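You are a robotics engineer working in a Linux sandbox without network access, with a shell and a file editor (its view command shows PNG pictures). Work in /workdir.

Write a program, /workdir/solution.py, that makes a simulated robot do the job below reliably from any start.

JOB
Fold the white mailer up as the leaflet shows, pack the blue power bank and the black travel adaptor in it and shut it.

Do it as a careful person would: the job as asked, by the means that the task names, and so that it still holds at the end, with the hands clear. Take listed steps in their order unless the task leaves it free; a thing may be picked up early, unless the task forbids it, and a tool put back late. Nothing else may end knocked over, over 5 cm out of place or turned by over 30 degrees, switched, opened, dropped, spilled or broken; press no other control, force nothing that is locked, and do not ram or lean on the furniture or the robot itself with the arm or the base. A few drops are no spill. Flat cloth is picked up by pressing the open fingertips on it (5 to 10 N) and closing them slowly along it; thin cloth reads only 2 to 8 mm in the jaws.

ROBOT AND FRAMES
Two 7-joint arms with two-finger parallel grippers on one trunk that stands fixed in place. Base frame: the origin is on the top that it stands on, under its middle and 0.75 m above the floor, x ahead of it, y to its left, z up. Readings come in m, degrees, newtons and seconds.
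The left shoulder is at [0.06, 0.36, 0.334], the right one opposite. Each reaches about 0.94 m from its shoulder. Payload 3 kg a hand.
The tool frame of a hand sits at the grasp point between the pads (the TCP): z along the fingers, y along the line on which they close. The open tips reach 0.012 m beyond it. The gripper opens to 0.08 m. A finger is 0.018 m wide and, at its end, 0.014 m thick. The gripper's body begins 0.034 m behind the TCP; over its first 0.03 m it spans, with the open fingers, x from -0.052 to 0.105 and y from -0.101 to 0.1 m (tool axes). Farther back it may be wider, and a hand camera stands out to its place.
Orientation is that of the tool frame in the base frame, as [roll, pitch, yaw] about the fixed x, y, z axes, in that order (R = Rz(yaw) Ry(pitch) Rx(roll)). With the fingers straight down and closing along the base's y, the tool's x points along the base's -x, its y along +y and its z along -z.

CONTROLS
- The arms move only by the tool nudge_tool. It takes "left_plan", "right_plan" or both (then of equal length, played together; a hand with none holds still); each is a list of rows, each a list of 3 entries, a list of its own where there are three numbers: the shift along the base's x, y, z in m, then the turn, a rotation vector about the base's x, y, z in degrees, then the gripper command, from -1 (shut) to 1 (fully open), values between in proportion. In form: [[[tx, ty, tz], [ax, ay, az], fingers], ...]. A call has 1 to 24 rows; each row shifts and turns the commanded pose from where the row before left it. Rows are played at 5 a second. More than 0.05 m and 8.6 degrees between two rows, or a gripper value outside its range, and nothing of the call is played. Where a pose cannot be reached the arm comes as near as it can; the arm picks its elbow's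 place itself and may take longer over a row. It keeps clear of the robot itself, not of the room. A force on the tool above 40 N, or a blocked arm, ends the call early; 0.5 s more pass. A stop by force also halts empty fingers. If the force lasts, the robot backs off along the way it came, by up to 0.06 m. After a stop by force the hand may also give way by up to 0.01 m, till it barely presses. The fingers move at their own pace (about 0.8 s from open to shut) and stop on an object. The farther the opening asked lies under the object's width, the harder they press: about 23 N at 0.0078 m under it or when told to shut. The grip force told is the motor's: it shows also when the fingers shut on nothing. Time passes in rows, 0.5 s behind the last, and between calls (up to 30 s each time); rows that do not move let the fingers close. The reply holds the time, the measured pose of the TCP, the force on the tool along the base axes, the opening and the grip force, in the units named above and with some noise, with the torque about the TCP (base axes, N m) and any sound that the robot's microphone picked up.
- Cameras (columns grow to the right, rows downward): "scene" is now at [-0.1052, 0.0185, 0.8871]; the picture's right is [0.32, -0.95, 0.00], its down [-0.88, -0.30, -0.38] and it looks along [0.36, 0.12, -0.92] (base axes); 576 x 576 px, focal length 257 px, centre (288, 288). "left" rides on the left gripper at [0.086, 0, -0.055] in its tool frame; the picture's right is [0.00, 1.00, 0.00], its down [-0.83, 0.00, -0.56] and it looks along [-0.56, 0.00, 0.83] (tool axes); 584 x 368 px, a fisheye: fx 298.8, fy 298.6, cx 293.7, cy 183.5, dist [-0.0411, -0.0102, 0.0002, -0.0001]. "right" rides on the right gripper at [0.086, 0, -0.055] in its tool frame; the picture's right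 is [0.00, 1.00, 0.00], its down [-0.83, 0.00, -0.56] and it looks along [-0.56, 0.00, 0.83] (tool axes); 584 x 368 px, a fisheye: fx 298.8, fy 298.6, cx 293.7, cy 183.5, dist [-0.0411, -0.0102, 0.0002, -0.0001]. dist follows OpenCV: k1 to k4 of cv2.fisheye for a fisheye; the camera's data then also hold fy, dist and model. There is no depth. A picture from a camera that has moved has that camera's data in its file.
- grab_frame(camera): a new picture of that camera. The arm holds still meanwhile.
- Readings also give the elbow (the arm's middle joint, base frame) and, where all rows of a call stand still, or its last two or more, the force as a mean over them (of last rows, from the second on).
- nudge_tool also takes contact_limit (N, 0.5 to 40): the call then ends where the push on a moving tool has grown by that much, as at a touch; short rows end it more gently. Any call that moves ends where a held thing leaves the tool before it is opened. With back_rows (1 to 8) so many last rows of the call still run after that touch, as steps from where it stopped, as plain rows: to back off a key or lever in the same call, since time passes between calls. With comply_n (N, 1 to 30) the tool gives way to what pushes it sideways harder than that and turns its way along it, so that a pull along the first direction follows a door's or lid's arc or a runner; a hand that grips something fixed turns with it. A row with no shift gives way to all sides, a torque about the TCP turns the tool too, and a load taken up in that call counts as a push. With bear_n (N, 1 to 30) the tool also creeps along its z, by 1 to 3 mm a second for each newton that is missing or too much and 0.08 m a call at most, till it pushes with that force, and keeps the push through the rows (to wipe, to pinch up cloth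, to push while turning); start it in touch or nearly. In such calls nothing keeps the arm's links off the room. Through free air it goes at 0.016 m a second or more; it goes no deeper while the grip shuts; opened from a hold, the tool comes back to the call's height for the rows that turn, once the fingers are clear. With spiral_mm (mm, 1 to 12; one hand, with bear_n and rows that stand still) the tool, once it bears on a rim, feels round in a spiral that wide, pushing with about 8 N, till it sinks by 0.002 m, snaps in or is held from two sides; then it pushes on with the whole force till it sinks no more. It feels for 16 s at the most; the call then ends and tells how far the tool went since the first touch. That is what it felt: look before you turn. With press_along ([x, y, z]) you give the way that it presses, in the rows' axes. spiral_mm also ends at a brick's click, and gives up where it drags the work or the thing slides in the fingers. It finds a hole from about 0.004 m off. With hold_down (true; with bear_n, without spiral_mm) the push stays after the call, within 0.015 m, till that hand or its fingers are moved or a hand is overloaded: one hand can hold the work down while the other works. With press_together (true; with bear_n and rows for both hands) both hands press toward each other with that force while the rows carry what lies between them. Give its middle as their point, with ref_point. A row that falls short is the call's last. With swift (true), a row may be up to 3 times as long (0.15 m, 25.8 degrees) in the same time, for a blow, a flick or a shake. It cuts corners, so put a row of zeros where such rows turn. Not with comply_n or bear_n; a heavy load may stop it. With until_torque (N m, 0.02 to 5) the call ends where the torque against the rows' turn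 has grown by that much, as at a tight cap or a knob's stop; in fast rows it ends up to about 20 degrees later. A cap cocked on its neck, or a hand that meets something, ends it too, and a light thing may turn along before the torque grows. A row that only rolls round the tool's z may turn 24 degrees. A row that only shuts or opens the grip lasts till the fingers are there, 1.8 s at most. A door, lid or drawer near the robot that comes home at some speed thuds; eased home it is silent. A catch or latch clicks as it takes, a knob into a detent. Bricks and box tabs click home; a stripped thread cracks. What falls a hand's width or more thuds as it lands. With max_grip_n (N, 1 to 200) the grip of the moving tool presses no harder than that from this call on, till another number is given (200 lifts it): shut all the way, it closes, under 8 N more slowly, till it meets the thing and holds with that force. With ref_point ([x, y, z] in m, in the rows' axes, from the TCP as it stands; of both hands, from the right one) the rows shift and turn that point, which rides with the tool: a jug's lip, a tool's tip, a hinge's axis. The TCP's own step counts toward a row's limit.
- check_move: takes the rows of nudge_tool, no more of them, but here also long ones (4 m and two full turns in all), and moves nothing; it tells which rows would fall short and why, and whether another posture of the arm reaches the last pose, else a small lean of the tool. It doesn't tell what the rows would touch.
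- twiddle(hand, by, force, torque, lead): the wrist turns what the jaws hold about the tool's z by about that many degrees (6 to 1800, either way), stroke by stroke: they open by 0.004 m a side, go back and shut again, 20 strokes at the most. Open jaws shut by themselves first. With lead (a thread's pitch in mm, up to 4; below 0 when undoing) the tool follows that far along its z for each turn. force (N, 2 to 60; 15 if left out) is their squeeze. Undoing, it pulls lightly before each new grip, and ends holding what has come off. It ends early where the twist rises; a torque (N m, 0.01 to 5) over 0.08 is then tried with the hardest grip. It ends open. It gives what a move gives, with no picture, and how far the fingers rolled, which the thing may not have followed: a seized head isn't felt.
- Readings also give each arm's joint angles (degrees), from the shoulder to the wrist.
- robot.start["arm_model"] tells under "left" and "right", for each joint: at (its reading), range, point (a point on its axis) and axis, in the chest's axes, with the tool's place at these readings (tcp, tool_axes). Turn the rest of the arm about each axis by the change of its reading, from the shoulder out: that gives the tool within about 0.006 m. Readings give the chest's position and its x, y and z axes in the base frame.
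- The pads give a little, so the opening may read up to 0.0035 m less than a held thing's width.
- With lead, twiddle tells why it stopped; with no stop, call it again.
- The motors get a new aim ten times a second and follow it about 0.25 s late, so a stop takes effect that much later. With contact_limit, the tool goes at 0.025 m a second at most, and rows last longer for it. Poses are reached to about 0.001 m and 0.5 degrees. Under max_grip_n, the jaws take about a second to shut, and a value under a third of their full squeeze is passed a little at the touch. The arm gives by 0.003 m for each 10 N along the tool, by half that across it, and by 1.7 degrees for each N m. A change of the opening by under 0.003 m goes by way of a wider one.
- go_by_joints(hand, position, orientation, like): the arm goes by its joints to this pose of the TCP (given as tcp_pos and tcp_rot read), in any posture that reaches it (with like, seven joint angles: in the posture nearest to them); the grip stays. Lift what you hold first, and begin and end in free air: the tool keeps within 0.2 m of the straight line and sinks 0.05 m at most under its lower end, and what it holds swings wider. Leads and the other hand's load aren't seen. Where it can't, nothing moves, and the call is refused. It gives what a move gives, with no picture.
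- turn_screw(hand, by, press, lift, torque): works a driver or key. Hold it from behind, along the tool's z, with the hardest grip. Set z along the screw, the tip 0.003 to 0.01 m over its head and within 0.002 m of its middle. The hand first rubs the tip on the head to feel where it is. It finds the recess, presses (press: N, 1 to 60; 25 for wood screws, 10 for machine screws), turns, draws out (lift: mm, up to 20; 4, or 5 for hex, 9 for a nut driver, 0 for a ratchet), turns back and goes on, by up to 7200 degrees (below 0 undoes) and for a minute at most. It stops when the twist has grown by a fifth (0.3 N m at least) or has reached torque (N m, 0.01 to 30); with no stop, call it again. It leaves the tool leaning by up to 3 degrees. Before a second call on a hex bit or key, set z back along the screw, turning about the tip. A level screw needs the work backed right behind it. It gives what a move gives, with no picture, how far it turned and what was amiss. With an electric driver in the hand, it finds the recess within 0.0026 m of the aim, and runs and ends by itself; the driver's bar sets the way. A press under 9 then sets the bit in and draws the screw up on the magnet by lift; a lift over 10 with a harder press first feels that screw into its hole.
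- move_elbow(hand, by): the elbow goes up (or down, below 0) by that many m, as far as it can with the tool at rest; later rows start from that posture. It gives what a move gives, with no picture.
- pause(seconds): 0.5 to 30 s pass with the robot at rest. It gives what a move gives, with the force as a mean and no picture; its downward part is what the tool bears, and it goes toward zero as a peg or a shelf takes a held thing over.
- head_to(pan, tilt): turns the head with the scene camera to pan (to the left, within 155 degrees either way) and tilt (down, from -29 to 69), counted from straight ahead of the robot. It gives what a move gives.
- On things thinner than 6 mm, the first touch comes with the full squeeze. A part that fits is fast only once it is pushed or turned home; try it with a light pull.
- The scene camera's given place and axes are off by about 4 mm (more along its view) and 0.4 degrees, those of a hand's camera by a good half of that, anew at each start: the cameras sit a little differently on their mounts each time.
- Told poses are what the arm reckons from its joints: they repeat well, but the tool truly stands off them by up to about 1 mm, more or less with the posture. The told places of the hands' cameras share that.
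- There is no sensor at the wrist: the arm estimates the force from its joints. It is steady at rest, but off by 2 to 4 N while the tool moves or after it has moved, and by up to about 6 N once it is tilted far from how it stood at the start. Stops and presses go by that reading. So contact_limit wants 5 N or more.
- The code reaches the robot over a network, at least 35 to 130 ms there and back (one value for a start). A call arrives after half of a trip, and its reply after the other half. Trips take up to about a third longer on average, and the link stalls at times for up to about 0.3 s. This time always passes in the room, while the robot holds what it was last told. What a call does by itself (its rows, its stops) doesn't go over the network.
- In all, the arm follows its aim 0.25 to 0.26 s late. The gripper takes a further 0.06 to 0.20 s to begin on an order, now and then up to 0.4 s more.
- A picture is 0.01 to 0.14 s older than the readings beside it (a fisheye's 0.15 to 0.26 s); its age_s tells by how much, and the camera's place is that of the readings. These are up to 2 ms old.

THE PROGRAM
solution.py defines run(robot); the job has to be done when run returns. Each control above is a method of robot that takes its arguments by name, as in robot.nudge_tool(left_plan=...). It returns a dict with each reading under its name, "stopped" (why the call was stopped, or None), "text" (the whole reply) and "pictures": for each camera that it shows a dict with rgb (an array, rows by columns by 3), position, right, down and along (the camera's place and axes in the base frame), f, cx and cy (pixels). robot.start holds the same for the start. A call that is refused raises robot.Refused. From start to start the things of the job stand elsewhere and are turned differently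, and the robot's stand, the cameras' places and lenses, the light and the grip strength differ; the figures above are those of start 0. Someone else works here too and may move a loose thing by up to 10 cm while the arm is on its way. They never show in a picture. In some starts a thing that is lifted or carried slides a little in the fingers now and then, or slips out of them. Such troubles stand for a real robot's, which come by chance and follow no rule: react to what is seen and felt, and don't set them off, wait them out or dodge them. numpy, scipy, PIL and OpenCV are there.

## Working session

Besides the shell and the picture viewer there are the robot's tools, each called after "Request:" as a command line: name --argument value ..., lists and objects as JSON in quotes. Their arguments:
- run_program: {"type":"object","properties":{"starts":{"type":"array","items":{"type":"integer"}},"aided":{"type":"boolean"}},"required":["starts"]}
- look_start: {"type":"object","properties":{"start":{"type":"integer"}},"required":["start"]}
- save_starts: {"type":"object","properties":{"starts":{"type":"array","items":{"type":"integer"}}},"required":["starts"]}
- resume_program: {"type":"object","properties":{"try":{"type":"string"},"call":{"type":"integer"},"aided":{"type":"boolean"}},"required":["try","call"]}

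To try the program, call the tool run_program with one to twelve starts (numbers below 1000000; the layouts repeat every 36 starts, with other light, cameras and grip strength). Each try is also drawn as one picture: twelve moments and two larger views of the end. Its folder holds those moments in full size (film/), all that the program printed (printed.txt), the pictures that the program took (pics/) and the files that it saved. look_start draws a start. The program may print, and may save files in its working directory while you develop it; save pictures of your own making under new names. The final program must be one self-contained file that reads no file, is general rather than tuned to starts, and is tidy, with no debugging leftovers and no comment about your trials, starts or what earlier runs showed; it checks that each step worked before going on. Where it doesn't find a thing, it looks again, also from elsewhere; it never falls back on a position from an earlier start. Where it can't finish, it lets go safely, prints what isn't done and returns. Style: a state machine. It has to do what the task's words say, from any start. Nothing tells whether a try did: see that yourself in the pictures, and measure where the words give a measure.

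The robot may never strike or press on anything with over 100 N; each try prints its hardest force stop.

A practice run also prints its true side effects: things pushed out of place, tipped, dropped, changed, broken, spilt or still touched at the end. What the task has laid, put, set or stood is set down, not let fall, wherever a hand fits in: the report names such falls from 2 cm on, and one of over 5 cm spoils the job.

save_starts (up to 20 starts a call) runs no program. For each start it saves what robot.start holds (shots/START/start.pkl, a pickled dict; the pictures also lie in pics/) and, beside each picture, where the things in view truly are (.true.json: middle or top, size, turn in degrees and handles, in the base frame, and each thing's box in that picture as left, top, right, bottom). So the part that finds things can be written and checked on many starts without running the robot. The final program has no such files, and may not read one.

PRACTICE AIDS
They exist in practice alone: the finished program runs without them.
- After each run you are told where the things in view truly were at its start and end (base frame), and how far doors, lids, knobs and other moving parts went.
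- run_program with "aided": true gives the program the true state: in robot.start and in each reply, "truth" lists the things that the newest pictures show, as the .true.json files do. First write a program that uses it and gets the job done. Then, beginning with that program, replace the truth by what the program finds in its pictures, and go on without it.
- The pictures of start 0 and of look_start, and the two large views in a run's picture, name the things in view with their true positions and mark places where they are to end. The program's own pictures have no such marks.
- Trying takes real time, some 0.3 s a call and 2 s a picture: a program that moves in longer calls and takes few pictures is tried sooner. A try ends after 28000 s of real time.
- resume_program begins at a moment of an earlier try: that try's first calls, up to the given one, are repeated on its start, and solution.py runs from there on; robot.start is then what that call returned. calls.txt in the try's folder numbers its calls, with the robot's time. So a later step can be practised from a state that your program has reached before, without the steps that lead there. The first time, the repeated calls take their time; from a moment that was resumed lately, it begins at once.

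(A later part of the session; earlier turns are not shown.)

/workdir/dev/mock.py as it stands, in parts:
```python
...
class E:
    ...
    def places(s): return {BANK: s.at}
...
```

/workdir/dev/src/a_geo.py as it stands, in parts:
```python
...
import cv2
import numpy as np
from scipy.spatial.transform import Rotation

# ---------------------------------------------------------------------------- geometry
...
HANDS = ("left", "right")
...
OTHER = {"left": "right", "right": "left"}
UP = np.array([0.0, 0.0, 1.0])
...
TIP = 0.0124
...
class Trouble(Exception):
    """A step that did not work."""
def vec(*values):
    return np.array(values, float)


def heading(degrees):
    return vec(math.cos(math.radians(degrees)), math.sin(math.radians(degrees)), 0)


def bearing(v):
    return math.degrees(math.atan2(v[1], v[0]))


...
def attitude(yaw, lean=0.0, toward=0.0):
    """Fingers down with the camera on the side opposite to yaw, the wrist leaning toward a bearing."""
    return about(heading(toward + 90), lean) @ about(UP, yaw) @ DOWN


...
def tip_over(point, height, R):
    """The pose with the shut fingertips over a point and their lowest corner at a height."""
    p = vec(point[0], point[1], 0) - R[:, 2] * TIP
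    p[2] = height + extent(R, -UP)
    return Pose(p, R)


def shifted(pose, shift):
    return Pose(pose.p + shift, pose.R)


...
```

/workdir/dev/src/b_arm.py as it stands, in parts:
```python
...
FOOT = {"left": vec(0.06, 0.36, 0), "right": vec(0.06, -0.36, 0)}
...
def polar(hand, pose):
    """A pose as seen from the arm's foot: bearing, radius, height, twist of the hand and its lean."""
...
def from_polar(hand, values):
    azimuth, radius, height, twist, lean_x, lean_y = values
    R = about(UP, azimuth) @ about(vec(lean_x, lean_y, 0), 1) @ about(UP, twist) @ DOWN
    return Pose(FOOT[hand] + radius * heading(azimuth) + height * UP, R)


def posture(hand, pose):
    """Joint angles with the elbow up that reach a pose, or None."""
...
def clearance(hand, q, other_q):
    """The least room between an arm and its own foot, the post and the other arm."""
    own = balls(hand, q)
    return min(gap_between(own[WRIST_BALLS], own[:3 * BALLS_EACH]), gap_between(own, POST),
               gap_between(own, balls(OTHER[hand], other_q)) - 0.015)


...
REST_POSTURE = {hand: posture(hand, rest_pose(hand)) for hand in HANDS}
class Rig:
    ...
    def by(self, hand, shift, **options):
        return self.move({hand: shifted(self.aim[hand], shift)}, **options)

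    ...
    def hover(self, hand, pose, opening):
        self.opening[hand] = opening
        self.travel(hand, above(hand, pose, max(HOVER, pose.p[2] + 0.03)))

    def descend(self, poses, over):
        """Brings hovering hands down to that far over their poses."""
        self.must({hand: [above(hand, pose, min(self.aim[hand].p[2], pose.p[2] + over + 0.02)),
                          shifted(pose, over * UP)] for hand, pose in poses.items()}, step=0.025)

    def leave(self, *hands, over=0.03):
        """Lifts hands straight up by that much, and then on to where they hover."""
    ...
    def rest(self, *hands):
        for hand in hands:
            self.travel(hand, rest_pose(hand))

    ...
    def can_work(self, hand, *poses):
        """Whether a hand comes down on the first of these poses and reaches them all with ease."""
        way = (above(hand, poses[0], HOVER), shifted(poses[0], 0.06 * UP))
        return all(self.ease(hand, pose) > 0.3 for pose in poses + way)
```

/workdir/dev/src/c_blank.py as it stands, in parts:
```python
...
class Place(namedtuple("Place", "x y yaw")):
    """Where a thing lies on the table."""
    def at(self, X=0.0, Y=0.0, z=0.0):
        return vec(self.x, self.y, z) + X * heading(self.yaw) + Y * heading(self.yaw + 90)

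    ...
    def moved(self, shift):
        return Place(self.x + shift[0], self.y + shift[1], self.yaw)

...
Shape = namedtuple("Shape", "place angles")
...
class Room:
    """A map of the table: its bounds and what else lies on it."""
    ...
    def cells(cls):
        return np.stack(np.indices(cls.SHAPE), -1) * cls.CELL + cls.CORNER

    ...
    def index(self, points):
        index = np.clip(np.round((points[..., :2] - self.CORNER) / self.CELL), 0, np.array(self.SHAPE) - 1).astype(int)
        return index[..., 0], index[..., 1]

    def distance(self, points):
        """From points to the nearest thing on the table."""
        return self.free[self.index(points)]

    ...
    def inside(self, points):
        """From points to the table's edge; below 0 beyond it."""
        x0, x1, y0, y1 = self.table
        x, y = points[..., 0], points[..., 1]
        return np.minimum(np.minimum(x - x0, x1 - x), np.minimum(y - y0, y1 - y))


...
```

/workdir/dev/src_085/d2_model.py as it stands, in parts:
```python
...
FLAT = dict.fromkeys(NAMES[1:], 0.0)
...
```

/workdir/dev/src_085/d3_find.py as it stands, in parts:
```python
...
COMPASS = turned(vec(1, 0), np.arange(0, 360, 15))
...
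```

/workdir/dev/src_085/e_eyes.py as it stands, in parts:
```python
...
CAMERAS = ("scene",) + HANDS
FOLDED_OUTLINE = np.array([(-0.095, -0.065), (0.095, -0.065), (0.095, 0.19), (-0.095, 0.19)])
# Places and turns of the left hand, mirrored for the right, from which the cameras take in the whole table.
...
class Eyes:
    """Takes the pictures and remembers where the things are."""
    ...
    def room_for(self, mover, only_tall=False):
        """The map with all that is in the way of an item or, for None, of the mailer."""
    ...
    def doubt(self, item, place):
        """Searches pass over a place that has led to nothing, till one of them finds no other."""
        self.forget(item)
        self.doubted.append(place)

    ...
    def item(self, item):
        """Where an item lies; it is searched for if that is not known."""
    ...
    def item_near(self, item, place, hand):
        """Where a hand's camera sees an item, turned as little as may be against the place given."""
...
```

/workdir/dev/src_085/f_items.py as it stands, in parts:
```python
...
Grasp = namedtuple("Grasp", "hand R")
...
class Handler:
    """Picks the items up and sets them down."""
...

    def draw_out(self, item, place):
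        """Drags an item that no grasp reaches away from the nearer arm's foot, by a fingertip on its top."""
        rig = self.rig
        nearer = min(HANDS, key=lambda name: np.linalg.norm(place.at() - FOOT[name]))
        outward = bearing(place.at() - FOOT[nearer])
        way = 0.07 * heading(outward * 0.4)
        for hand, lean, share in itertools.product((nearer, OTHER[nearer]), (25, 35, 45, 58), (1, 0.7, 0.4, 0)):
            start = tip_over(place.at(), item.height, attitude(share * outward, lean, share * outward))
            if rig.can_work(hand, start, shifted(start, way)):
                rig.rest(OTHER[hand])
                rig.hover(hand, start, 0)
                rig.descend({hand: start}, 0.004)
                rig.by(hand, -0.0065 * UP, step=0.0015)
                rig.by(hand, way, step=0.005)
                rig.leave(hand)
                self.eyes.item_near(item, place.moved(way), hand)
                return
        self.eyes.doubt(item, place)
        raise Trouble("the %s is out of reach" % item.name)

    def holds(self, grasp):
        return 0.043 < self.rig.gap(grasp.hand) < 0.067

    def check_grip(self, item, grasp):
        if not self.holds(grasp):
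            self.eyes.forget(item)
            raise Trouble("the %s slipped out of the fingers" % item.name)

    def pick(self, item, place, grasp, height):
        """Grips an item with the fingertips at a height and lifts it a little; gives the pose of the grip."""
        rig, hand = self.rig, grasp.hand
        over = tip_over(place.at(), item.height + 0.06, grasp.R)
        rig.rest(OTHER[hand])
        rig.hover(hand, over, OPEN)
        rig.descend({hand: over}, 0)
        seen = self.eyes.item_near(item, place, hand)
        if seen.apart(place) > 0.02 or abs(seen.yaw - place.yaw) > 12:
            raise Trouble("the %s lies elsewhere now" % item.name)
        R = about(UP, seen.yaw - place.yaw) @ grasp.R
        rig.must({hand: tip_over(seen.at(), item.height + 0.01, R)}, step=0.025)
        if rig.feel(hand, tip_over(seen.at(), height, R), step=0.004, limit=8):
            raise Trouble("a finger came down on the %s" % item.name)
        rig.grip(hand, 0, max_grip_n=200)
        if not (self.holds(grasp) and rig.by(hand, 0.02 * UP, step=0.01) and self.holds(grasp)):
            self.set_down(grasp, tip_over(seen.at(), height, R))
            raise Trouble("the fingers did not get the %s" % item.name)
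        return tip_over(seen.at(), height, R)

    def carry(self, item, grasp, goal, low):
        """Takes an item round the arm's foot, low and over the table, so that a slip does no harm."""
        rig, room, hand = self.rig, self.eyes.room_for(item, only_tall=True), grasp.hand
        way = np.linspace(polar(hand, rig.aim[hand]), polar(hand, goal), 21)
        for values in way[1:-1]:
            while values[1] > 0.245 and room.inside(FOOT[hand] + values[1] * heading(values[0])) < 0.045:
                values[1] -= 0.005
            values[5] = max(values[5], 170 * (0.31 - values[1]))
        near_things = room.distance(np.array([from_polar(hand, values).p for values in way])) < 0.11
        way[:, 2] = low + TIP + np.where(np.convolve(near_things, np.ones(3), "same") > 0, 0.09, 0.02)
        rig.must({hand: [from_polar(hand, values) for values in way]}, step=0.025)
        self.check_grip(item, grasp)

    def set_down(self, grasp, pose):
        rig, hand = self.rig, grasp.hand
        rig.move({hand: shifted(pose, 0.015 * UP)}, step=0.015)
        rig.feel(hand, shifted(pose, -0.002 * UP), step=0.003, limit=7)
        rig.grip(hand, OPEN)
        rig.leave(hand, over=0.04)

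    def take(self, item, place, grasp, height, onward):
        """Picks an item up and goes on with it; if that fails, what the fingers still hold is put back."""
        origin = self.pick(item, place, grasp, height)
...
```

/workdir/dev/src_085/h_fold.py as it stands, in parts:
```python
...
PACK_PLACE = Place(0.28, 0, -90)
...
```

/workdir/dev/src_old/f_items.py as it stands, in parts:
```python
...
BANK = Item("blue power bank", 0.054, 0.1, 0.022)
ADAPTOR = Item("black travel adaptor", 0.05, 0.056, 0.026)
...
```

```bash
cd /workdir; sed -n '505,594p' runs/085_start168/calls.txt | awk '{printf "%s:%s:%s  ",$1,$2,substr($4,1,4)} END{print ""}'; ls runs/085_start168/pics | grep png | tr '\n' ' ' | cut -c1-3000; cat dev/devtools.py | head -120
```

```text
505:900.9:paus  506:901.1:grab  507:901.2:grab  508:901.3:grab  509:903.8:go_b  510:907.1:go_b  511:910.5:nudg  512:912.1:nudg  513:915.5:nudg  514:917.7:nudg  515:918.8:paus  516:918.9:grab  517:920.4:nudg  518:922.4:go_b  519:925.8:go_b  520:926.9:paus  521:927.0:grab  522:927.1:grab  523:927.2:grab  524:929.5:go_b  525:932.6:go_b  526:935.7:nudg  527:936.8:paus  528:937.0:grab  529:938.2:nudg  530:940.2:nudg  531:941.9:nudg  532:942.9:nudg  533:946.2:nudg  534:949.2:nudg  535:950.0:nudg  536:952.1:nudg  537:953.3:nudg  538:955.3:nudg  539:956.4:paus  540:956.5:grab  541:957.4:nudg  542:959.4:go_b  543:963.2:go_b  544:964.3:paus  545:964.4:grab  546:964.5:grab  547:964.7:grab  548:966.9:go_b  549:971.0:go_b  550:972.7:nudg  551:973.8:paus  552:973.9:grab  553:975.1:nudg  554:976.8:nudg  555:978.5:nudg  556:979.5:nudg  557:984.5:nudg  558:986.6:nudg  559:990.4:nudg  560:994.0:nudg  561:995.5:nudg  562:996.7:nudg  563:998.3:nudg  564:1000.3:go_b  565:1002.6:go_b  566:1003.7:paus  567:1003.8:grab  568:1004.0:grab  569:1004.1:grab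  570:1005.1:nudg  571:1007.1:go_b  572:1009.1:go_b  573:1010.2:paus  574:1010.4:grab  575:1010.5:grab  576:1010.6:grab  577:1011.7:go_b  578:1013.6:go_b  579:1015.4:nudg  580:1016.5:paus  581:1016.7:grab  582:1017.9:nudg  583:1019.6:nudg  584:1020.4:nudg  585:1021.8:nudg  586:1023.6:nudg  587:1024.4:nudg  588:1026.4:go_b  589:1028.5:go_b  590:1029.7:paus  591:1029.8:grab  592:1029.9:grab  593:1030.0:grab  594:1032.3:go_b  
000_left.png 000_right.png 000_scene.png 007_scene.png 008_left.png 009_right.png 016_scene.png 017_left.png 018_right.png 029_right.png 035_left.png 053_left.png 057_scene.png 067_scene.png 079_scene.png 091_scene.png 102_scene.png 112_scene.png 121_scene.png 131_scene.png 136_scene.png 137_left.png 138_right.png 142_left.png 146_left.png 150_right.png 154_right.png 159_scene.png 160_left.png 161_right.png 165_left.png 191_scene.png 192_left.png 193_right.png 205_scene.png 206_left.png 207_right.png 211_right.png 231_scene.png 232_left.png 233_right.png 238_right.png 274_scene.png 275_left.png 276_right.png 280_left.png 307_scene.png 308_left.png 309_right.png 313_left.png 332_scene.png 333_left.png 334_right.png 338_right.png 368_scene.png 369_left.png 370_right.png 374_right.png 386_scene.png 387_left.png 388_right.png 392_left.png 421_scene.png 422_left.png 423_right.png 427_left.png 438_scene.png 439_right.png 455_scene.png 456_right.png 485_scene.png 486_left.png 487_right.png 491_right.png 500_scene.png 501_left.png 515_scene.png 516_left.png 549_scene.png 550_left.png 551_right.png 559_left.png 564_scene.png 565_left.png 566_right.png 571_left.png 583_left.png 588_scene.png 589_left.png 590_right.png 595_left.png 610_scene.png 611_left.png 612_right.png 617_scene.png 618_left.png 619_right.png 624_left.png 634_scene.png 635_left.png 636_right.png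 641_left.png 651_scene.png 652_left.png 653_right.png 658_left.png 669_scene.png 670_left.png 671_right.png 676_left.png 686_scene.png 687_left.png 688_right.png 693_left.png 703_scene.png 704_left.png 705_right.png 710_left.png 720_scene.png 721_left.png 722_right.png 727_left.png 737_scene.png 738_left.png 739_right.png 744_left.png 755_scene.png 756_left.png 757_right.png 762_left.png 772_scene.png 773_left.png 774_right.png 779_left.png 789_scene.png 790_left.png 791_right.png 796_left.png 806_scene.png 807_left.png 808_right.png 813_left.png 824_scene.png 825_left.png 826_right.png 831_left.png 841_scene.png 842_left.png 843_right.png 848_left.png 858_scene.png 859_left.png 860_right.png 865_left.png 


# ============================================================ DEV ONLY
LOG = open('log.txt', 'w')
np.set_printoptions(precision=4, suppress=True, linewidth=200)
def log(*a):
    print(*a, file=LOG); LOG.flush()
SH={'front wall':'F','back wall':'B','lid':'L','tuck flap':'T','left front ear':'lfe','right front ear':'rfe','left back ear':'lbe','right back ear':'rbe','left outer wall':'lo','left wall top':'lt','left inner wall':'li','right outer wall':'ro','right wall top':'rt','right inner wall':'ri','left lid wing':'lw','right lid wing':'rw'}
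class DevRig(Rig):
    def __init__(s, robot):
        s.pool = set(); s.n = 0; s.things = {}; s.ang = {}; s.seen = {}; s.verbose = False; s.box = None
        super().__init__(robot); s.take(robot.start)
        for h in HANDS:
            if robot.start[h + '_grip_force'] > 3: s.opening[h] = 0
    def take(s, r):
        tr = r.get('truth', [])
        if isinstance(tr, dict): tr = tr.get('things', [])
        s.seen = {}; s.fresh = set()
        for t in tr:
            n = t['name']; s.things[n] = t; s.fresh.add(n); s.pool.add(n)
            if n == 'white mailer': s.box = Place(t['centre'][0], t['centre'][1], t['yaw']); s.tilt = (t.get('tilt'), t['centre'][2])
            elif n.startswith('white mailer ') and n[13:] in SH: s.ang[SH[n[13:]]] = s.seen[SH[n[13:]]] = t['now']
        Y = []
        for n, t in s.things.items():
            if n in s.fresh and n[13:] in ('front wall', 'back wall', 'left outer wall', 'right outer wall'):
                Y.append((n[13:], vec(*t['pivot'])))
        s.pivots = dict(Y)
    def call(s, name, **kw):
        try: r = super().call(name, **kw)
        except s.robot.Refused as e:
            log('   REFUSED', name, str(e)[:200]); raise
        s.n += 1; s.take(r)
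        extra = ' '.join(l for l in r['text'].split('\n') if not l.startswith(('hardest press','left_','right_','time_s','chest','head pan','pictures','truth','left joints','right joints','stopped','stops so far')))
        if name != 'grab_frame' and (r.get('stopped') or extra.strip()): log(f'   [{s.n}] {name}', r.get('stopped') and str(r['stopped'])[:110] or '', extra[:220])
        return r
    def say(s, tag, hands='lr'):
        r = s.reading; o = f"[{s.n}] {tag} t={r['time_s']:.0f}"
        for h in HANDS:
            if h[0] in hands:
                o += f" | {h[0]} {np.round(s.pose(h).p*1000).astype(int).tolist()} F{np.round(s.force(h)).astype(int).tolist()} g{s.gap(h)*1000:.0f}".replace(', ', ',')
                if 'q' in hands: o += ' q' + str(np.round(s.joints(h)).astype(int).tolist()).replace(' ', '')
        b = s.box
        log(o, f'| box {b.x*1000:.0f},{b.y*1000:.0f},{b.yaw:.0f}' + (f' tilt{s.tilt}' if s.tilt[0] else '') if b else '', ' '.join(f'{k}={v:.0f}' for k, v in sorted(s.seen.items()) if abs(v) > 1.5))
    def must(s, paths, **k):
        try: super().must(paths, **k)
        finally:
            if s.verbose: s.say('      .', ''.join(h[0] for h in HANDS if h in paths or s.aim[h].p[2] < 0.1))
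    def move(s, paths, **k):
        r = super().move(paths, **k)
        if s.verbose and k.get('wait') == 2 and k.get('step') == 0.003:
            h = next(iter(paths)); s.say('      . rock %.0f gap %.1f grip %.0f' % (math.degrees(math.asin(s.aim[h].R[1, 2])) * -SIDE[h], 1000 * s.gap(h), s.reading[h + '_grip_force']), h[0])
        return r
    def look(s, c='scene'): return s.call('grab_frame', camera=c)
LONG={'F':'front','B':'back','L':'lid','T':'tuck','lfe':'left front ear','rfe':'right front ear','lbe':'left back ear','rbe':'right back ear','lo':'left outer','lt':'left top','li':'left inner','ro':'right outer','rt':'right top','ri':'right inner','lw':'left wing','rw':'right wing'}
import pickle
RECORDS=[]
def record(kind, rig, views, **more):
    RECORDS.append(dict(kind=kind, n=rig.n, t=rig.reading['time_s'], state=getattr(rig,'state',None), views=[v if isinstance(v, dict) else v.note for v in views], box=rig.box and tuple(fine_box(rig)), ang=dict(rig.ang), things={k:v for k,v in rig.things.items() if k in (BANK.name, ADAPTOR.name)}, fresh=set(rig.pool), **more))
    pickle.dump(RECORDS, open('records.pkl','wb'))
def note(rig, camera, picture):
    return dict(camera=camera, sum=int(np.asarray(picture['rgb'], np.int64).sum()), joints={h: rig.joints(h).tolist() for h in HANDS}, poses={h: (rig.pose(h).p.tolist(), rig.pose(h).R.tolist()) for h in HANDS}, gaps={h: rig.gap(h) for h in HANDS})
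def perr(p, x, y, yaw, ways=1): return '%.1f,%.1f,%.1f' % (1000 * (p.x - x), 1000 * (p.y - y), wrap(ways * (p.yaw - yaw)) / ways)
class LogEyes(Eyes):
    """real perception, recorded"""
    def view(s, camera, picture):
        v = super().view(camera, picture); v.note = note(s.rig, camera, picture); return v
    def shoot(s, *c):
        s.rig.pool = set(); return super().shoot(*c)
    def rec(s, kind, views, **more):
        record(kind, s.rig, views, mounts={**{c: m.copy() for c, m in s.mounts.items()}, **{'w' + c: m.copy() for c, m in s.woods.items()}}, before=s.shape and as_state(s.shape), table=s.room and s.room.table, **more)
    def read_room(s, views):
        s.rec('room', views); s.quiet = True; super().read_room(views); s.quiet = False; log('  table', np.round(s.room.table, 3)); pickle.dump(s.room.clutter, open('clutter.pkl', 'wb'))
        for it in ITEMS: s.tell(it)
    quiet = False
    def tell(s, it):
        t = s.rig.things.get(it.name); p = s.places.get(it)
        log('  item', it.name[:5], p and '%.3f,%.3f,%.0f' % p, t and p and 'err ' + perr(p, *t['centre'][:2], t['yaw'], it.ways), t and (t['centre'][2] > 0.015 or t['centre'][2] < 0.01 or t['tilt']) and t or '')
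    def read_item(s, it, views, near=None):
        was = s.places.get(it); super().read_item(it, views, near)
        if not s.quiet and not (was and near is was and s.places[it].apart(was) < 0.02): s.rec('item', views, item=it.name); s.tell(it)
    def read_blank(s, views):
        s.rec('blank', views); ok = super().read_blank(views)
        log('[%d] blank t=%.0f' % (s.rig.n, s.rig.reading['time_s']), ok and '%.3f,%.3f,%.1f' % s.shape.place, ok and s.rig.box and 'err ' + perr(s.shape.place, *fine_box(s.rig))); return ok
    def read_mounts(s, views):
        if not s.quiet: s.rec('mounts', views)
        super().read_mounts(views)
    subst = False
    def truth_shape(s):
        rig = s.rig; return Shape(Place(*map(float, fine_box(rig))), {v: rig.ang.get(k, 0.0) for k, v in LONG.items()})
    def read_shape(s, views, sought):
        rig = s.rig; s.rec('shape', views, sought=list(sought), fast=list(s.fast)); ok = super().read_shape(views, sought)
        if not rig.box:
            log('[%d] SHAPE t=%.0f' % (rig.n, rig.reading['time_s']), ok, '%.3f,%.3f,%.1f' % s.shape.place, ' '.join('%s=%.0f' % (k, s.shape.angles[v]) for k, v in LONG.items() if abs(s.shape.angles[v]) > 3)); return ok
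        T = s.truth_shape(); d = as_state(s.shape) - as_state(T); d[2] = wrap(d[2]); rig.seen = dict(rig.ang)
        errs = ' '.join('%s%+.0f' % (k, d[ENTRY[v]]) for k, v in LONG.items() if abs(d[ENTRY[v]]) > 4.5 and k[1:] not in ('t', 'i'))
        bad = not ok or np.linalg.norm(d[:2]) > 0.006 or abs(d[2]) > 3 or any(abs(d[ENTRY[v]]) > 20 for k, v in LONG.items() if k[1:] not in ("t", "i") and not (len(views) == 2 and k[1:] == "o"))
        rig.say('SHAPE%d %.2f err %s %s%s' % (len(views), share_seen(views, as_state(s.shape)), perr(s.shape.place, *T.place), errs, ' PERR' * int(bad)), '')
        if bad and s.subst: s.shape = T; return True
        return ok
    def packed(s):
        out = super().packed(); true = {}
        for it in ITEMS:
            t = s.rig.things.get(it.name); b = s.shape.place
            if t:
                X, Y = turned(vec(*t['centre'][:2]) - (b.x, b.y), -b.yaw)
                if abs(X) < 0.08 and abs(Y) < 0.06: true[it] = X
        log('  packed', {k.name[:5]: round(v, 3) for k, v in out.items()}, 'true', {k.name[:5]: round(float(v), 3) for k, v in true.items()}, 'PERR' if s.rig.box and set(out) != set(true) else '')
        return true if s.rig.box and s.subst and set(out) != set(true) else out
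    def still_there(s, views):
        s.rec('confirm', views); ok = super().still_there(views); b = s.rig.box
        if b and ok != near(b, s.shape.place, 0.009, 4):
            s.rig.say('confirm %s PERR' % ok, '')
            if s.subst: return not ok
        return ok
class DevJob(Job):
    def __init__(s, rig, eyes):
        super().__init__(rig, eyes)
        for name in s.STATES: setattr(s, name, s.wrapped(name, getattr(s, name)))
        for obj, names in ((s.handler, 'draw_out pick carry set_down pack'), (s.slider, 'push drag'), (s.folder, 'prise bend take_wing drop_wing take_front drop_front turn_ear push_ear_in gather_ears lift_side roll_side catch_side squeeze_side crease_back squeeze_again raise_lid tuck_lid press_lid')):
            for name in names.split(): setattr(obj, name, s.traced(name, getattr(obj, name)))
```

```bash
cd /workdir; ls -d runs/*/clutter.pkl | wc -l; for d in $(ls -d runs/*/ | tail -70); do [ -f $d/clutter.pkl ] && echo -n "$d $(grep -h '  table' $d/log.txt | head -1); "; done | tr ';' '\n' | grep "0.735"; grep -h -B3 -A6 "slipped" runs/077_start94/log.txt | cut -c1-260; cat dev/mock.py | head -60; sed -n '120,200p' dev/devtools.py
```

```text
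50
runs/069_start39/   table [-0.105  0.735 -0.575  0.975]
 runs/069_start45/   table [-0.105  0.735 -0.575  0.975]
 runs/069_start60/   table [-0.105  0.735 -0.585  0.965]
 runs/069_start63/   table [-0.105  0.735 -0.585  0.965]
 runs/072_start45/   table [-0.105  0.735 -0.585  0.965]
 runs/072_start60/   table [-0.105  0.735 -0.585  0.965]
  item black 0.327,0.619,116 err 1.5,1.1,-0.5 
[609]   pick t=1064 | box 280,-2,-90 B=89 L=-80 T=58 ri=96 ro=90 rt=83 rw=86
   [610] nudge_tool stopped in row 3 (left hand): the held thing left the tool; the commanded pose is now the measured one 
[614] TROUBLE the black travel adaptor slipped out of the fingers @pack:2272>pack:1511>take:1475>put_in:1504>carry:1462>check_grip:1429 t=1082 | l [292,160,114] F[0,0,0] g0 q[57,-12,-20,173,-12,18,48] | r [420,-360,260] F[2,-2,2] g80 q[0,-28,0,158,0,50,0] | bo
== pack [616] t=1085
[623] SHAPE3 0.84 err 1.8,1.4,0.2  t=1092 | box 280,-2,-90 B=89 F=90 L=-80 T=58 lbe=90 lfe=90 li=99 lo=90 lt=81 lw=87 rbe=90 rfe=90 ri=96 ro=90 rt=83 rw=86
  packed {'blue ': -0.026} true {'blue ': -0.025} 
  item black 0.326,0.622,124 err 1.5,1.2,2.0 
  item black 0.326,0.623,122 err 2.1,2.2,0.5 
[639]   pick t=1114 | box 280,-2,-90 B=89 L=-80 T=58 ri=96 ro=90 rt=83 rw=86
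import os, pickle, sys
os.makedirs('/workdir/tmp/mock', exist_ok=True); os.chdir('/workdir/tmp/mock')
exec(open('/workdir/solution.py').read())
import traceback
LIM = float(sys.argv[1]) if len(sys.argv) > 1 else -1
def worst_pair(r):
    a, b = (balls(h, vec(*r[h + '_joint angles'])) for h in HANDS); d = np.linalg.norm(a[:, None, :3] - b[None, :, :3], axis=2) - a[:, None, 3] - b[None, :, 3]; i, j = np.unravel_index(d.argmin(), d.shape); return i // 5, j // 5, round(d.min(), 3)
class Mock:
    class Refused(Exception): pass
    def __init__(s):
        s.P = {h: rest_pose(h) for h in HANDS}; s.g = {h: 0.08 for h in HANDS}; s.t = 0; s.hold = 0.003; s.worst = {}; s.start = s.reply(); s.start['pictures'] = {}; s.tag = ''
    def reply(s, stopped=None):
        r = dict(time_s=s.t, stopped=stopped, text='', pictures={})
        for h in HANDS:
            q = posture(h, s.P[h])
            if q is None: print('   UNREACHABLE', s.tag, h, s.P[h].p); q = REST_POSTURE[h]
            r[h + '_tcp_pos'] = s.P[h].p.tolist(); r[h + '_tcp_rot'] = Rotation.from_matrix(s.P[h].R).as_euler('xyz', degrees=True).tolist()
            r[h + '_joint angles'] = q.tolist(); r[h + '_contact_force'] = [0, 0, 0]; r[h + '_finger_gap'] = s.g[h]; r[h + '_grip_force'] = 0
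        if hasattr(s, 'tag'):
            for h in HANDS:
                c = clearance(h, vec(*r[h + '_joint angles']), vec(*r[OTHER[h] + '_joint angles'])); s.worst[s.tag] = min(s.worst.get(s.tag, 1), round(c, 3))
                if c < LIM and h == 'left': print('      ', s.tag, round(c, 3), [x.name + ':%d' % x.lineno for x in traceback.extract_stack() if x.name not in ('reply','nudge_tool','call','play','move','must','go','<module>','go_by_joints')], np.round(s.P['left'].p, 3), np.round(s.P['right'].p, 3), worst_pair(r))
        return r
    def nudge_tool(s, left_plan=None, right_plan=None, **o):
        for h, plan in (('left', left_plan), ('right', right_plan)):
            for sh, tu, f in plan or []:
                assert np.linalg.norm(sh) <= 0.05 and np.linalg.norm(tu) <= 8.6 and len(plan) <= 24
                s.P[h] = Pose(s.P[h].p + sh, about(np.array(tu), 1) @ s.P[h].R); s.g[h] = max((f + 1) * 0.04, s.hold)
        s.t += 0.2 * len(left_plan or right_plan) + 0.6
        return s.reply('stopped in row 1' if o.get('contact_limit') == 5 else None)
    def go_by_joints(s, hand, position, orientation, like):
        s.P[hand] = Pose(vec(*position), Rotation.from_euler('xyz', orientation, degrees=True).as_matrix()); s.t += 2.3; return s.reply()
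    def pause(s, seconds): s.t += seconds; return s.reply()
    def head_to(s, **k): return s.reply()
class E:
    def doubt(s, *a): pass
    def __init__(s, rig):
        s.rig = rig; s.real = Eyes(rig); s.real.shoot = lambda *a: []
        s.room = Room((-0.45, 0.37, -0.68, 0.88), np.zeros(Room.SHAPE, bool))
    def confirm(s, h): pass
    def expect(s, p): s.p = p
    side = [(0,0,0),(22,10,0)]
    def glance(s, h):
        a = s.side[0]; s.side = s.side[1:] + s.side[:1]; return Shape(s.p, dict(zip(of(h, SIDE_PARTS), a)))
    def room_for(s, *a, **k): return s.room
    def item(s, it): return s.at
    def item_near(s, it, p, h): return p
    def forget(s, it): pass
    @property
    def places(s): return {BANK: s.at}
m = Mock(); rig = Rig(m); e = E(rig); F = Folder(rig, e); H = Handler(rig, e); S = Slider(rig, e); rig.walls = e.room.walls()
A = {v: 0.0 for v in LONG.values()}
def go(tag, f, *a):
    t = m.t; m.tag = tag
    try: f(*a)
    except Trouble as x: print('   trouble', tag, x)
    m.tag = tag + '/look'; e.real.look_from(0.31, 0.15, 0.29, -90); print(tag, 't=%.0f' % (m.t - t), m.worst.get(tag), m.worst[tag + '/look'])
go('push', S.slide, Place(0.23, 0.23, 122), FLAT_PLACE); go('drag', S.drag, Place(0.1, 0.33, -90), vec(0, -0.2))
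go('tuck', F.crease_tuck, Shape(FLAT_PLACE, A)); go('drag2', S.drag, FLAT_PLACE, WING_PLACE.at() - FLAT_PLACE.at())
go('wings', F.crease_wings, Shape(WING_PLACE, A), ['left', 'right'])
            for name in names.split(): setattr(obj, name, s.traced(name, getattr(obj, name)))
    def wrapped(s, name, f):
        def g():
            e = s.eyes; SNAPS[s.rig.n] = dict(state=name, mounts={c: m.tolist() for c, m in e.mounts.items()}, woods={c: m.tolist() for c, m in e.woods.items()}, table=e.room and tuple(map(float, e.room.table)), clutter=e.room and np.packbits(e.room.clutter).tobytes(), places={i.name: tuple(map(float, p)) for i, p in e.places.items()}, shape=e.shape and as_state(e.shape).tolist(), things=dict(s.rig.things), ang=dict(s.rig.ang), box=s.rig.box and tuple(s.rig.box), fast=list(e.fast), clicks=s.rig.clicks); pickle.dump(SNAPS, open('snaps.pkl', 'wb'))
            s.rig.state = name; log('== %s [%d] t=%.0f' % (name, s.rig.n, s.rig.reading['time_s']))
            try: return f()
            except Trouble as e:
                import traceback
                s.rig.say('TROUBLE %s @%s' % (e, '>'.join('%s:%d' % (x.name, x.lineno) for x in traceback.extract_tb(e.__traceback__)[1:] if x.name != 'g')), 'lrq'); raise
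        return g
    def traced(s, name, f):
        def g(*a, **k):
            was = s.rig.verbose; s.rig.verbose = name in VERBOSE
            try: r = f(*a, **k)
            finally: s.rig.verbose = was
            s.rig.say('  ' + name, ''); return r
        return g
def run(robot):
    import traceback
    try: experiment(robot)
    except Exception: log(traceback.format_exc())
def fine_box(rig):
    """box place from the pivots of the parts"""
    P = {'front wall': (0, -0.0615), 'back wall': (0, 0.0615), 'left outer wall': (-0.093, 0), 'right outer wall': (0.093, 0)}
    flat = {'tuck flap': (0, 0.254), 'lid': (0, 0.134), 'left lid wing': (-0.082, 0.194), 'right lid wing': (0.082, 0.194)}
    b = rig.box; A = [(0, 0)]; W = [(b.x, b.y)]
    for n, t in rig.things.items():
        if n in rig.pool and 'pivot' in t and t['pivot'][2] < 0.0035:
            loc = turned(vec(*t['pivot'][:2]) - (b.x, b.y), -b.yaw)
            if n[13:] in P or n[13:] in flat: A.append({**P, **flat}[n[13:]]); W.append(t['pivot'][:2])
    A, W = np.array(A, float), np.array(W, float); a, w = A - A.mean(0), W - W.mean(0)
    if len(A) < 3: return b
    yaw = math.degrees(math.atan2((a[:,0]*w[:,1]-a[:,1]*w[:,0]).sum(), (a*w).sum())); o = W.mean(0) - turned(A.mean(0), yaw)
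    res = np.abs(turned(A, yaw) + o - W).max()
    if res > 0.002: log('   fine_box residual', res)
    return Place(o[0], o[1], yaw)

SNAPS = {}
VERBOSE = ('tuck_lid', 'raise_lid', 'lift_side', 'catch_side', 'squeeze_side', 'squeeze_again', 'gather_ears', 'prise', 'bend', 'crease_back')
def restore(rig, eyes, blob, n):
    import base64, zlib
    d = pickle.loads(zlib.decompress(base64.b64decode(blob))); rig.n = n
    for c in CAMERAS: eyes.mounts[c][:] = d['mounts'][c]; eyes.woods[c][:] = d['woods'][c]
    eyes.room = Room(d['table'], np.unpackbits(np.frombuffer(d['clutter'], np.uint8))[:Room.SHAPE[0] * Room.SHAPE[1]].reshape(Room.SHAPE) > 0)
    rig.walls = eyes.room.walls(); eyes.fast = d.get('fast', of('left', LOCKED) + of('right', LOCKED)); rig.clicks = d.get('clicks', 2)
    eyes.places = {i: Place(*d['places'][i.name]) for i in ITEMS if i.name in d['places']}; eyes.shape = as_shape(np.array(d['shape']))
    rig.things = {**d['things'], **rig.things}; rig.ang = {**d['ang'], **rig.ang}; rig.box = rig.box or (d['box'] and Place(*d['box']))
    return d['state']
```

```bash
cd /workdir; python3 - <<'E'
p='dev/src/f_items.py'; s=open(p).read()
old=s[s.index('    def carry(self, item, grasp, goal, low):'):s.index('    def set_down(')]
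new='''    def carry(self, item, grasp, goal, low):
        """Takes an item round the arm's foot, low and over the table, so that a slip does no harm.

        The way bends inward round other things, and rises over them only where that does not help.
        """
        rig, room, hand = self.rig, self.eyes.room_for(item, only_tall=True), grasp.hand
        way = np.linspace(polar(hand, rig.aim[hand]), polar(hand, goal), 21)
        inward = np.zeros(len(way))
        for k, (azimuth, radius) in enumerate(way[:, :2]):
            shifts = np.arange(0, max(radius - 0.24, 0.001), 0.005)
            points = FOOT[hand] + np.outer(radius - shifts, heading(azimuth))
            free = room.distance(points)
            merit = 10 * np.minimum(room.inside(points), 0.045) + np.minimum(free, 0.085) * (free.max() > 0.07)
            inward[k] = shifts[merit.argmax()]
        way[1:-1, 1] -= inward[1:-1]
        way[1:-1, 5] = np.maximum(way[1:-1, 5], 170 * (0.31 - way[1:-1, 1]))
        free = room.distance(np.array([from_polar(hand, values).p for values in way]))
        way[:, 2] = low + TIP + np.interp(minimum_filter1d(free, 3), (0.06, 0.065, 0.11, 0.115), (0.09, 0.035, 0.035, 0.02))
        rig.must({hand: [from_polar(hand, values) for values in way]}, step=0.025)
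        self.check_grip(item, grasp)

'''
s=s.replace(old,new); open(p,'w').write(s)
p='dev/src/a_geo.py'; s=open(p).read()
s=s.replace('import numpy as np\n','import numpy as np\nfrom scipy.ndimage import minimum_filter1d\n'); open(p,'w').write(s)
p='dev/src/e_eyes.py'; s=open(p).read()
s=s.replace('FOLDED_OUTLINE = np.array([(-0.095, -0.065), (0.095, -0.065), (0.095, 0.19), (-0.095, 0.19)])','''# The folded mailer is as tall as a hand's body stands over the table, so it takes up more room on the map.
FOLDED_OUTLINE = np.array([(-0.14, -0.11), (0.14, -0.11), (0.14, 0.235), (-0.14, 0.235)])''')
open(p,'w').write(s)
E
cat > tmp/tcarry.py <<'E'
import sys, pickle, glob, os
os.chdir('/workdir/tmp')
exec(''.join(open(f).read() for f in sorted(glob.glob('/workdir/dev/src/*.py'))))
class R:
    def must(s,paths,**k): s.path=next(iter(paths.values()))
    def gap(s,h): return 0.054
imgs=[]
for run,hand,start,other,goal,folded in (('072_start60','left',(0.2,0.68),(0.3,0.662),(0.29,0.16),1),('072_start60','left',(0.3,0.662),None,(0.29,0.16),1),('069_start39','left',(0.232,0.538),(0.2,0.72),(0.29,0.16),1),('083_start125','left',(0.181,0.72),(0.27,0.541),(0.29,0.16),1),('083_start107','left',(0.153,-0.143),(0.166,0.641),(0.32,0.642),0),('083_start125','left',(0.2,-0.174),(0.27,0.541),(0.181,0.72),0),('072_start60','left',(0.089,-0.173),(0.12,0.568),(0.3,0.662),0),('083_start107','left',(0.32,0.642),(0.166,0.641),(0.29,0.16),1)):
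    S=pickle.load(open(f'/workdir/runs/{run}/snaps.pkl','rb')); d=S[sorted(S)[2]]
    rig=R(); e=Eyes.__new__(Eyes); e.room=Room(d['table'], np.unpackbits(np.frombuffer(d['clutter'], np.uint8))[:36000].reshape(Room.SHAPE)>0)
    e.places={BANK:Place(*start,0)}
    if other: e.places[ADAPTOR]=Place(*other,0)
    e.shape=Shape(PACK_PLACE,{**FLAT,'front':90*folded})
    rig.aim={hand:tip_over(start,0.03,attitude(bearing(vec(*start)-FOOT[hand][:2])))}
    Handler(rig,e).carry(BANK,Grasp(hand,None),tip_over(goal,0.1,attitude(0)),0.012)
    im=np.full(Room.SHAPE+(3,),255,np.uint8); im[e.room.inside(Room.cells())>0]=(150,200,230); im[e.room.free<=0]=(90,90,90)
    im=cv2.resize(im,None,fx=4,fy=4,interpolation=cv2.INTER_NEAREST)
    for p in rig.path:
        c=((p.p[:2]-Room.CORNER)/0.01*4+2).astype(int); h=p.p[2]-TIP-0.012
        cv2.circle(im,(int(c[1]),int(c[0])),3,(0,0,255) if h>0.05 else (0,150,0) if h>0.025 else (255,0,0),-1)
    imgs.append(im[200:560,360:860][::-1,::-1]); print(run,[int(1000*np.linalg.norm((p.p-FOOT[hand])[:2])) for p in rig.path], min(posture(hand,p) is not None for p in rig.path))
cv2.imwrite('carry.png',np.vstack([np.hstack(imgs[i:i+2]) for i in range(0,8,2)]))
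E
python3 tmp/tcarry.py
```

```text
072_start60 [349, 277, 269, 262, 270, 288, 325, 313, 296, 284, 277, 274, 272, 265, 268, 270, 278, 301, 264, 247, 304] False
072_start60 [385, 381, 357, 343, 339, 310, 296, 297, 283, 274, 275, 261, 262, 263, 269, 275, 285, 291, 252, 243, 304] False
069_start39 [247, 250, 253, 256, 258, 261, 264, 267, 270, 273, 271, 264, 251, 254, 262, 265, 288, 286, 249, 241, 304] False
083_start125 [379, 376, 372, 368, 364, 341, 312, 293, 274, 266, 247, 248, 249, 246, 247, 253, 259, 271, 267, 248, 304] False
083_start107 [511, 505, 498, 492, 485, 444, 398, 366, 340, 323, 307, 301, 299, 298, 301, 310, 319, 337, 361, 389, 383] True
083_start125 [552, 543, 509, 416, 357, 318, 290, 271, 258, 249, 245, 247, 253, 245, 246, 302, 334, 380, 397, 388, 379] False
072_start60 [533, 526, 518, 511, 504, 481, 389, 361, 319, 302, 274, 267, 264, 272, 275, 282, 300, 327, 345, 368, 385] True
083_start107 [383, 379, 375, 361, 342, 328, 319, 310, 302, 298, 299, 295, 301, 302, 308, 314, 320, 286, 252, 308, 304] False
```

View /workdir/tmp/carry.png

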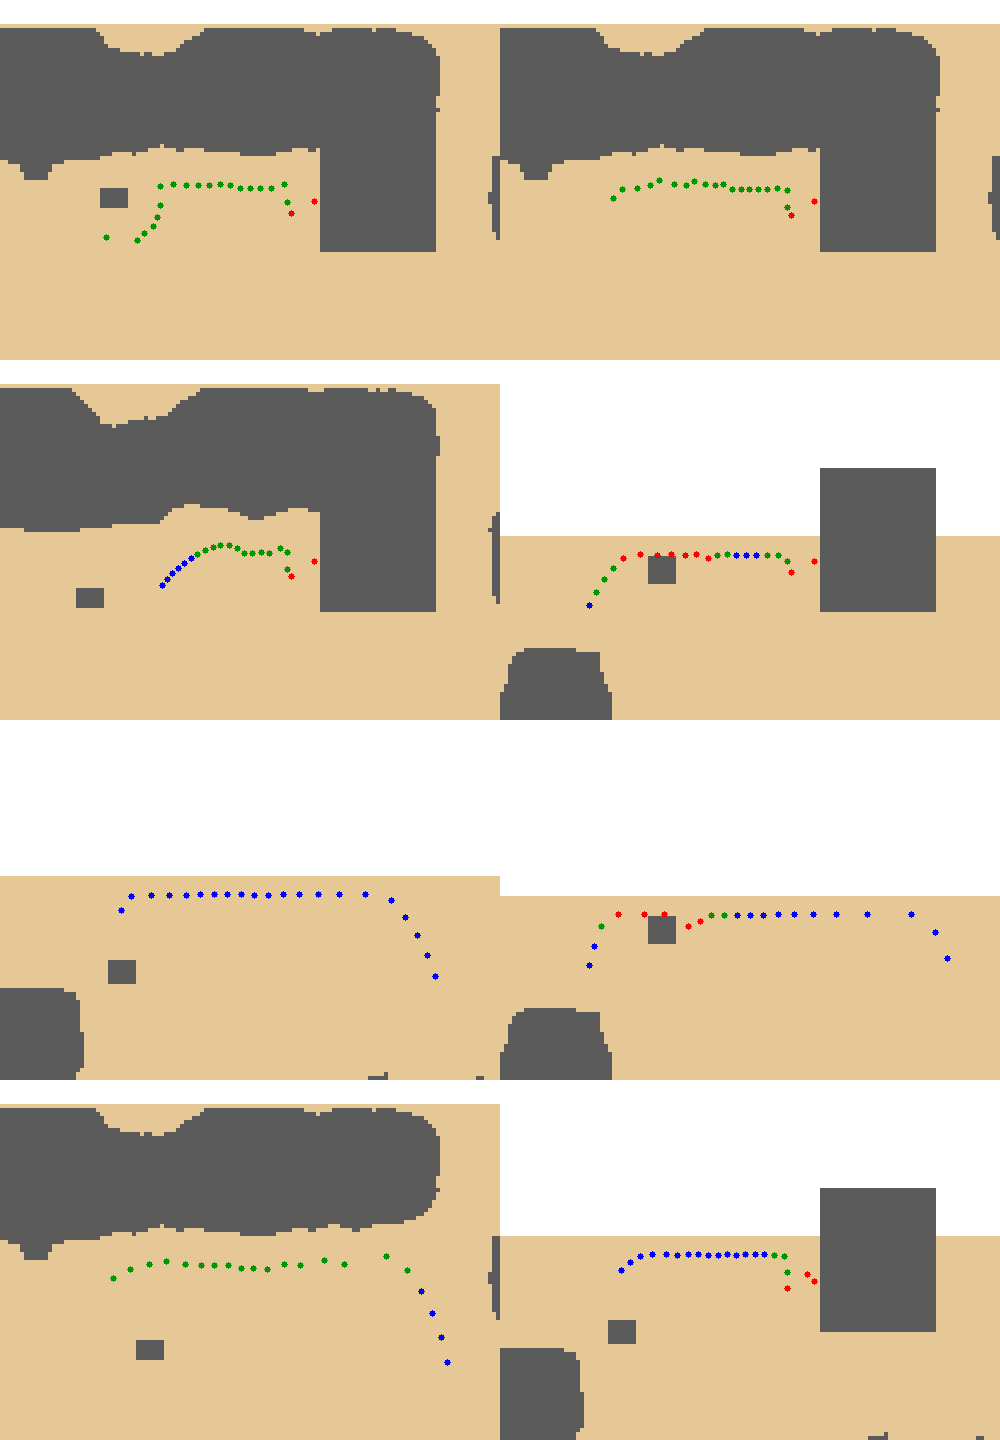

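```bash
cd /workdir; cat > tmp/tik.py <<'E'
import glob
exec(''.join(open(f).read() for f in sorted(glob.glob('/workdir/dev/src/*.py'))))
class Z: walls=(vec(-1,-1),vec(1,1))
for z in (0.036,0.06,0.114):
  print('z',z)
  for r in (0.31,0.29,0.275,0.26,0.245):
    o=[]
    for k in (170,250,330):
        for tw in (0,-60,60):
            p=from_polar('left',(0,r,z,tw,0,k*(0.31-r))); q=posture('left',p)
            o.append('  None    ' if q is None else '%3.0f/%3.0f/%2.0f'%(q[3],q[5],1000*clearance('left',q,REST_POSTURE['right'])))
        o.append('|')
    print(' ',r,' '.join(o))
E
python3 tmp/tik.py; grep -l "out of reach" runs/083*/log.txt runs/077*/log.txt; grep -h "out of reach" runs/083*/log.txt runs/077*/log.txt | cut -c1-200 | head
```

```text
z 0.036
  0.31 169/ -0/113 169/ -0/113 169/ -0/113 | 169/ -0/113 169/ -0/113 169/ -0/113 | 169/ -0/113 169/ -0/113 169/ -0/113 |
  0.29 171/  3/105 171/  3/105 171/  3/105 | 170/  6/111 170/  6/111 170/  6/111 | 169/  8/113 169/  8/117 169/  8/117 |
  0.275 172/  6/97 172/  6/99 172/  6/99 | 170/ 10/101 170/ 10/110 170/ 10/110 | 169/ 15/104 169/ 15/119 169/ 15/119 |
  0.26 173/  9/85 173/  9/94 173/  9/94 | 171/ 15/91 171/ 15/106 171/ 15/106 | 168/ 21/96 168/ 21/111 168/ 21/111 |
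  0.245 174/ 11/74 174/ 11/88 174/ 11/88 | 171/ 19/81 171/ 19/96 171/ 19/96 | 167/ 26/89 167/ 26/104 167/ 26/104 |
z 0.06
  0.31 171/  5/112 171/  5/112 171/  5/112 | 171/  5/112 171/  5/112 171/  5/112 | 171/  5/112 171/  5/112 171/  5/112 |
  0.29 172/  9/105 172/  9/105 172/  9/105 | 171/ 11/111 171/ 11/111 171/ 11/111 | 170/ 14/113 170/ 14/117 170/ 14/117 |
  0.275 173/ 12/97 173/ 12/100 173/ 12/100 | 172/ 16/100 172/ 16/110 172/ 16/110 | 170/ 20/104 170/ 20/119 170/ 20/119 |
  0.26   None       None       None     | 172/ 21/91 172/ 21/106 172/ 21/106 | 169/ 26/97 169/ 26/111 169/ 26/111 |
  0.245   None       None       None     | 172/ 25/81 172/ 25/96 172/ 25/96 | 169/ 32/89 169/ 32/104 169/ 32/104 |
z 0.114
  0.31 172/ 18/107 172/ 18/107 172/ 18/107 | 172/ 18/107 172/ 18/107 172/ 18/107 | 172/ 18/107 172/ 18/107 172/ 18/107 |
  0.29 174/ 23/100 174/ 23/100 174/ 23/100 | 173/ 25/105 173/ 25/105 173/ 25/105 | 172/ 27/111 172/ 27/111 172/ 27/111 |
  0.275   None       None       None     | 173/ 30/104 173/ 30/104 173/ 30/104 | 171/ 33/112 171/ 33/114 171/ 33/114 |
  0.26   None       None       None     | 173/ 34/100 173/ 34/104 173/ 34/104 | 170/ 39/107 170/ 39/118 170/ 39/118 |
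  0.245   None       None       None     | 173/ 39/92 173/ 39/103 173/ 39/103 | 169/ 44/101 169/ 44/114 169/ 44/114 |
runs/077_start80/log.txt
   [767] nudge_tool  right hand out of reach, approached as far as the arm can: row 3 (row 3: joint 1, 6 at its end (1 is at the shoulder); short by 0.002 m and 5.0 degrees)
   [877] nudge_tool  right hand out of reach, approached as far as the arm can: row 3 (row 3: joint 1, 6 at its end (1 is at the shoulder); short by 0.003 m and 5.0 degrees)
```

```bash
cd /workdir; python3 - <<'E'
p='dev/src/f_items.py'; s=open(p).read()
s=s.replace('''            merit = 10 * np.minimum(room.inside(points), 0.045) + np.minimum(free, 0.085) * (free.max() > 0.07)
            inward[k] = shifts[merit.argmax()]
''','''            bend = free.max() > 0.07 and np.linalg.norm((points[0] - goal.p)[:2]) > 0.12
            inward[k] = shifts[np.argmax(10 * np.minimum(room.inside(points), 0.045) + bend * np.minimum(free, 0.085))]
''')
s=s.replace('170 * (0.31 - way[1:-1, 1])','250 * (0.31 - way[1:-1, 1])')
old=s[s.index('    def draw_out(self, item, place):'):s.index('    def holds(')]
new='''    def draw_out(self, item, place, way=None):
        """Drags an item by a fingertip on its top: away from the nearer arm's foot, unless a way is given."""
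        rig = self.rig
        nearer = min(HANDS, key=lambda name: np.linalg.norm(place.at() - FOOT[name]))
        outward = bearing(place.at() - FOOT[nearer])
        way = 0.07 * heading(outward * 0.4) if way is None else way
        for hand, lean, share in itertools.product((nearer, OTHER[nearer]), (25, 35, 45, 58), (1, 0.7, 0.4, 0)):
            start = tip_over(place.at(), item.height, attitude(share * outward, lean, share * outward))
            if rig.can_work(hand, start, shifted(start, way)):
                rig.rest(OTHER[hand])
                rig.hover(hand, start, 0)
                rig.descend({hand: start}, 0.004)
                rig.by(hand, -0.0065 * UP, step=0.0015)
                rig.by(hand, way, step=0.005)
                rig.leave(hand)
                self.eyes.item_near(item, place.moved(way), hand)
                return
        self.eyes.doubt(item, place)
        raise Trouble("the %s is out of reach" % item.name)

    def draw_free(self, item, place):
        """Drags an item away from what lies close by, where that leaves the fingers more room."""
        room = self.eyes.room_for(item, only_tall=True)
        ways = np.vstack([(0, 0), 0.04 * COMPASS])
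        goals = place.at()[:2] + ways
        radius = np.min([np.linalg.norm(goals - FOOT[hand][:2], axis=1) for hand in HANDS], 0)
        best = np.argmax(np.minimum(room.distance(goals), 0.1) + 3 * np.minimum(room.inside(goals), 0.04)
                         + 0.3 * np.minimum(radius, 0.32) - 0.01 * np.any(ways, 1))
        if best:
            self.draw_out(item, place, np.r_[ways[best], 0])

'''
s=s.replace(old,new)
s=s.replace('''            raise Trouble("a finger came down on the %s" % item.name)
''','''            rig.leave(hand, over=0.05)
            self.draw_free(item, seen)
            raise Trouble("the hand met something next to the %s" % item.name)
''')
open(p,'w').write(s)
E
python3 tmp/tcarry.py; sed -n '/def pick/,/return tip_over/p' dev/src/f_items.py
```

```text
072_start60 [349, 277, 269, 262, 270, 288, 325, 313, 296, 284, 277, 274, 272, 265, 268, 270, 313, 311, 309, 307, 304] True
072_start60 [385, 381, 357, 343, 339, 310, 296, 297, 283, 274, 275, 261, 262, 263, 269, 275, 320, 316, 312, 308, 304] True
069_start39 [247, 250, 253, 256, 258, 261, 264, 267, 270, 273, 271, 264, 251, 254, 262, 290, 293, 296, 299, 301, 304] False
083_start125 [379, 376, 372, 368, 364, 341, 312, 293, 274, 266, 247, 248, 249, 246, 247, 253, 259, 271, 287, 303, 304] True
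083_start107 [511, 505, 498, 492, 485, 444, 398, 366, 340, 323, 307, 301, 299, 298, 301, 310, 319, 337, 361, 389, 383] True
083_start125 [552, 543, 509, 416, 357, 318, 290, 271, 258, 249, 245, 247, 253, 245, 246, 302, 334, 380, 397, 388, 379] True
072_start60 [533, 526, 518, 511, 504, 481, 389, 361, 319, 302, 274, 267, 264, 272, 275, 282, 300, 327, 400, 393, 385] True
083_start107 [383, 379, 375, 361, 342, 328, 319, 310, 302, 298, 299, 295, 301, 302, 308, 314, 320, 316, 312, 308, 304] True
    def pick(self, item, place, grasp, height):
        """Grips an item with the fingertips at a height and lifts it a little; gives the pose of the grip."""
        rig, hand = self.rig, grasp.hand
        over = tip_over(place.at(), item.height + 0.06, grasp.R)
        rig.rest(OTHER[hand])
        rig.hover(hand, over, OPEN)
        rig.descend({hand: over}, 0)
        seen = self.eyes.item_near(item, place, hand)
        if seen.apart(place) > 0.02 or abs(seen.yaw - place.yaw) > 12:
            raise Trouble("the %s lies elsewhere now" % item.name)
        R = about(UP, seen.yaw - place.yaw) @ grasp.R
        rig.must({hand: tip_over(seen.at(), item.height + 0.01, R)}, step=0.025)
        if rig.feel(hand, tip_over(seen.at(), height, R), step=0.004, limit=8):
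            rig.leave(hand, over=0.05)
            self.draw_free(item, seen)
            raise Trouble("the hand met something next to the %s" % item.name)
        rig.grip(hand, 0, max_grip_n=200)
        if not (self.holds(grasp) and rig.by(hand, 0.02 * UP, step=0.01) and self.holds(grasp)):
            self.set_down(grasp, tip_over(seen.at(), height, R))
            raise Trouble("the fingers did not get the %s" % item.name)
        return tip_over(seen.at(), height, R)
```

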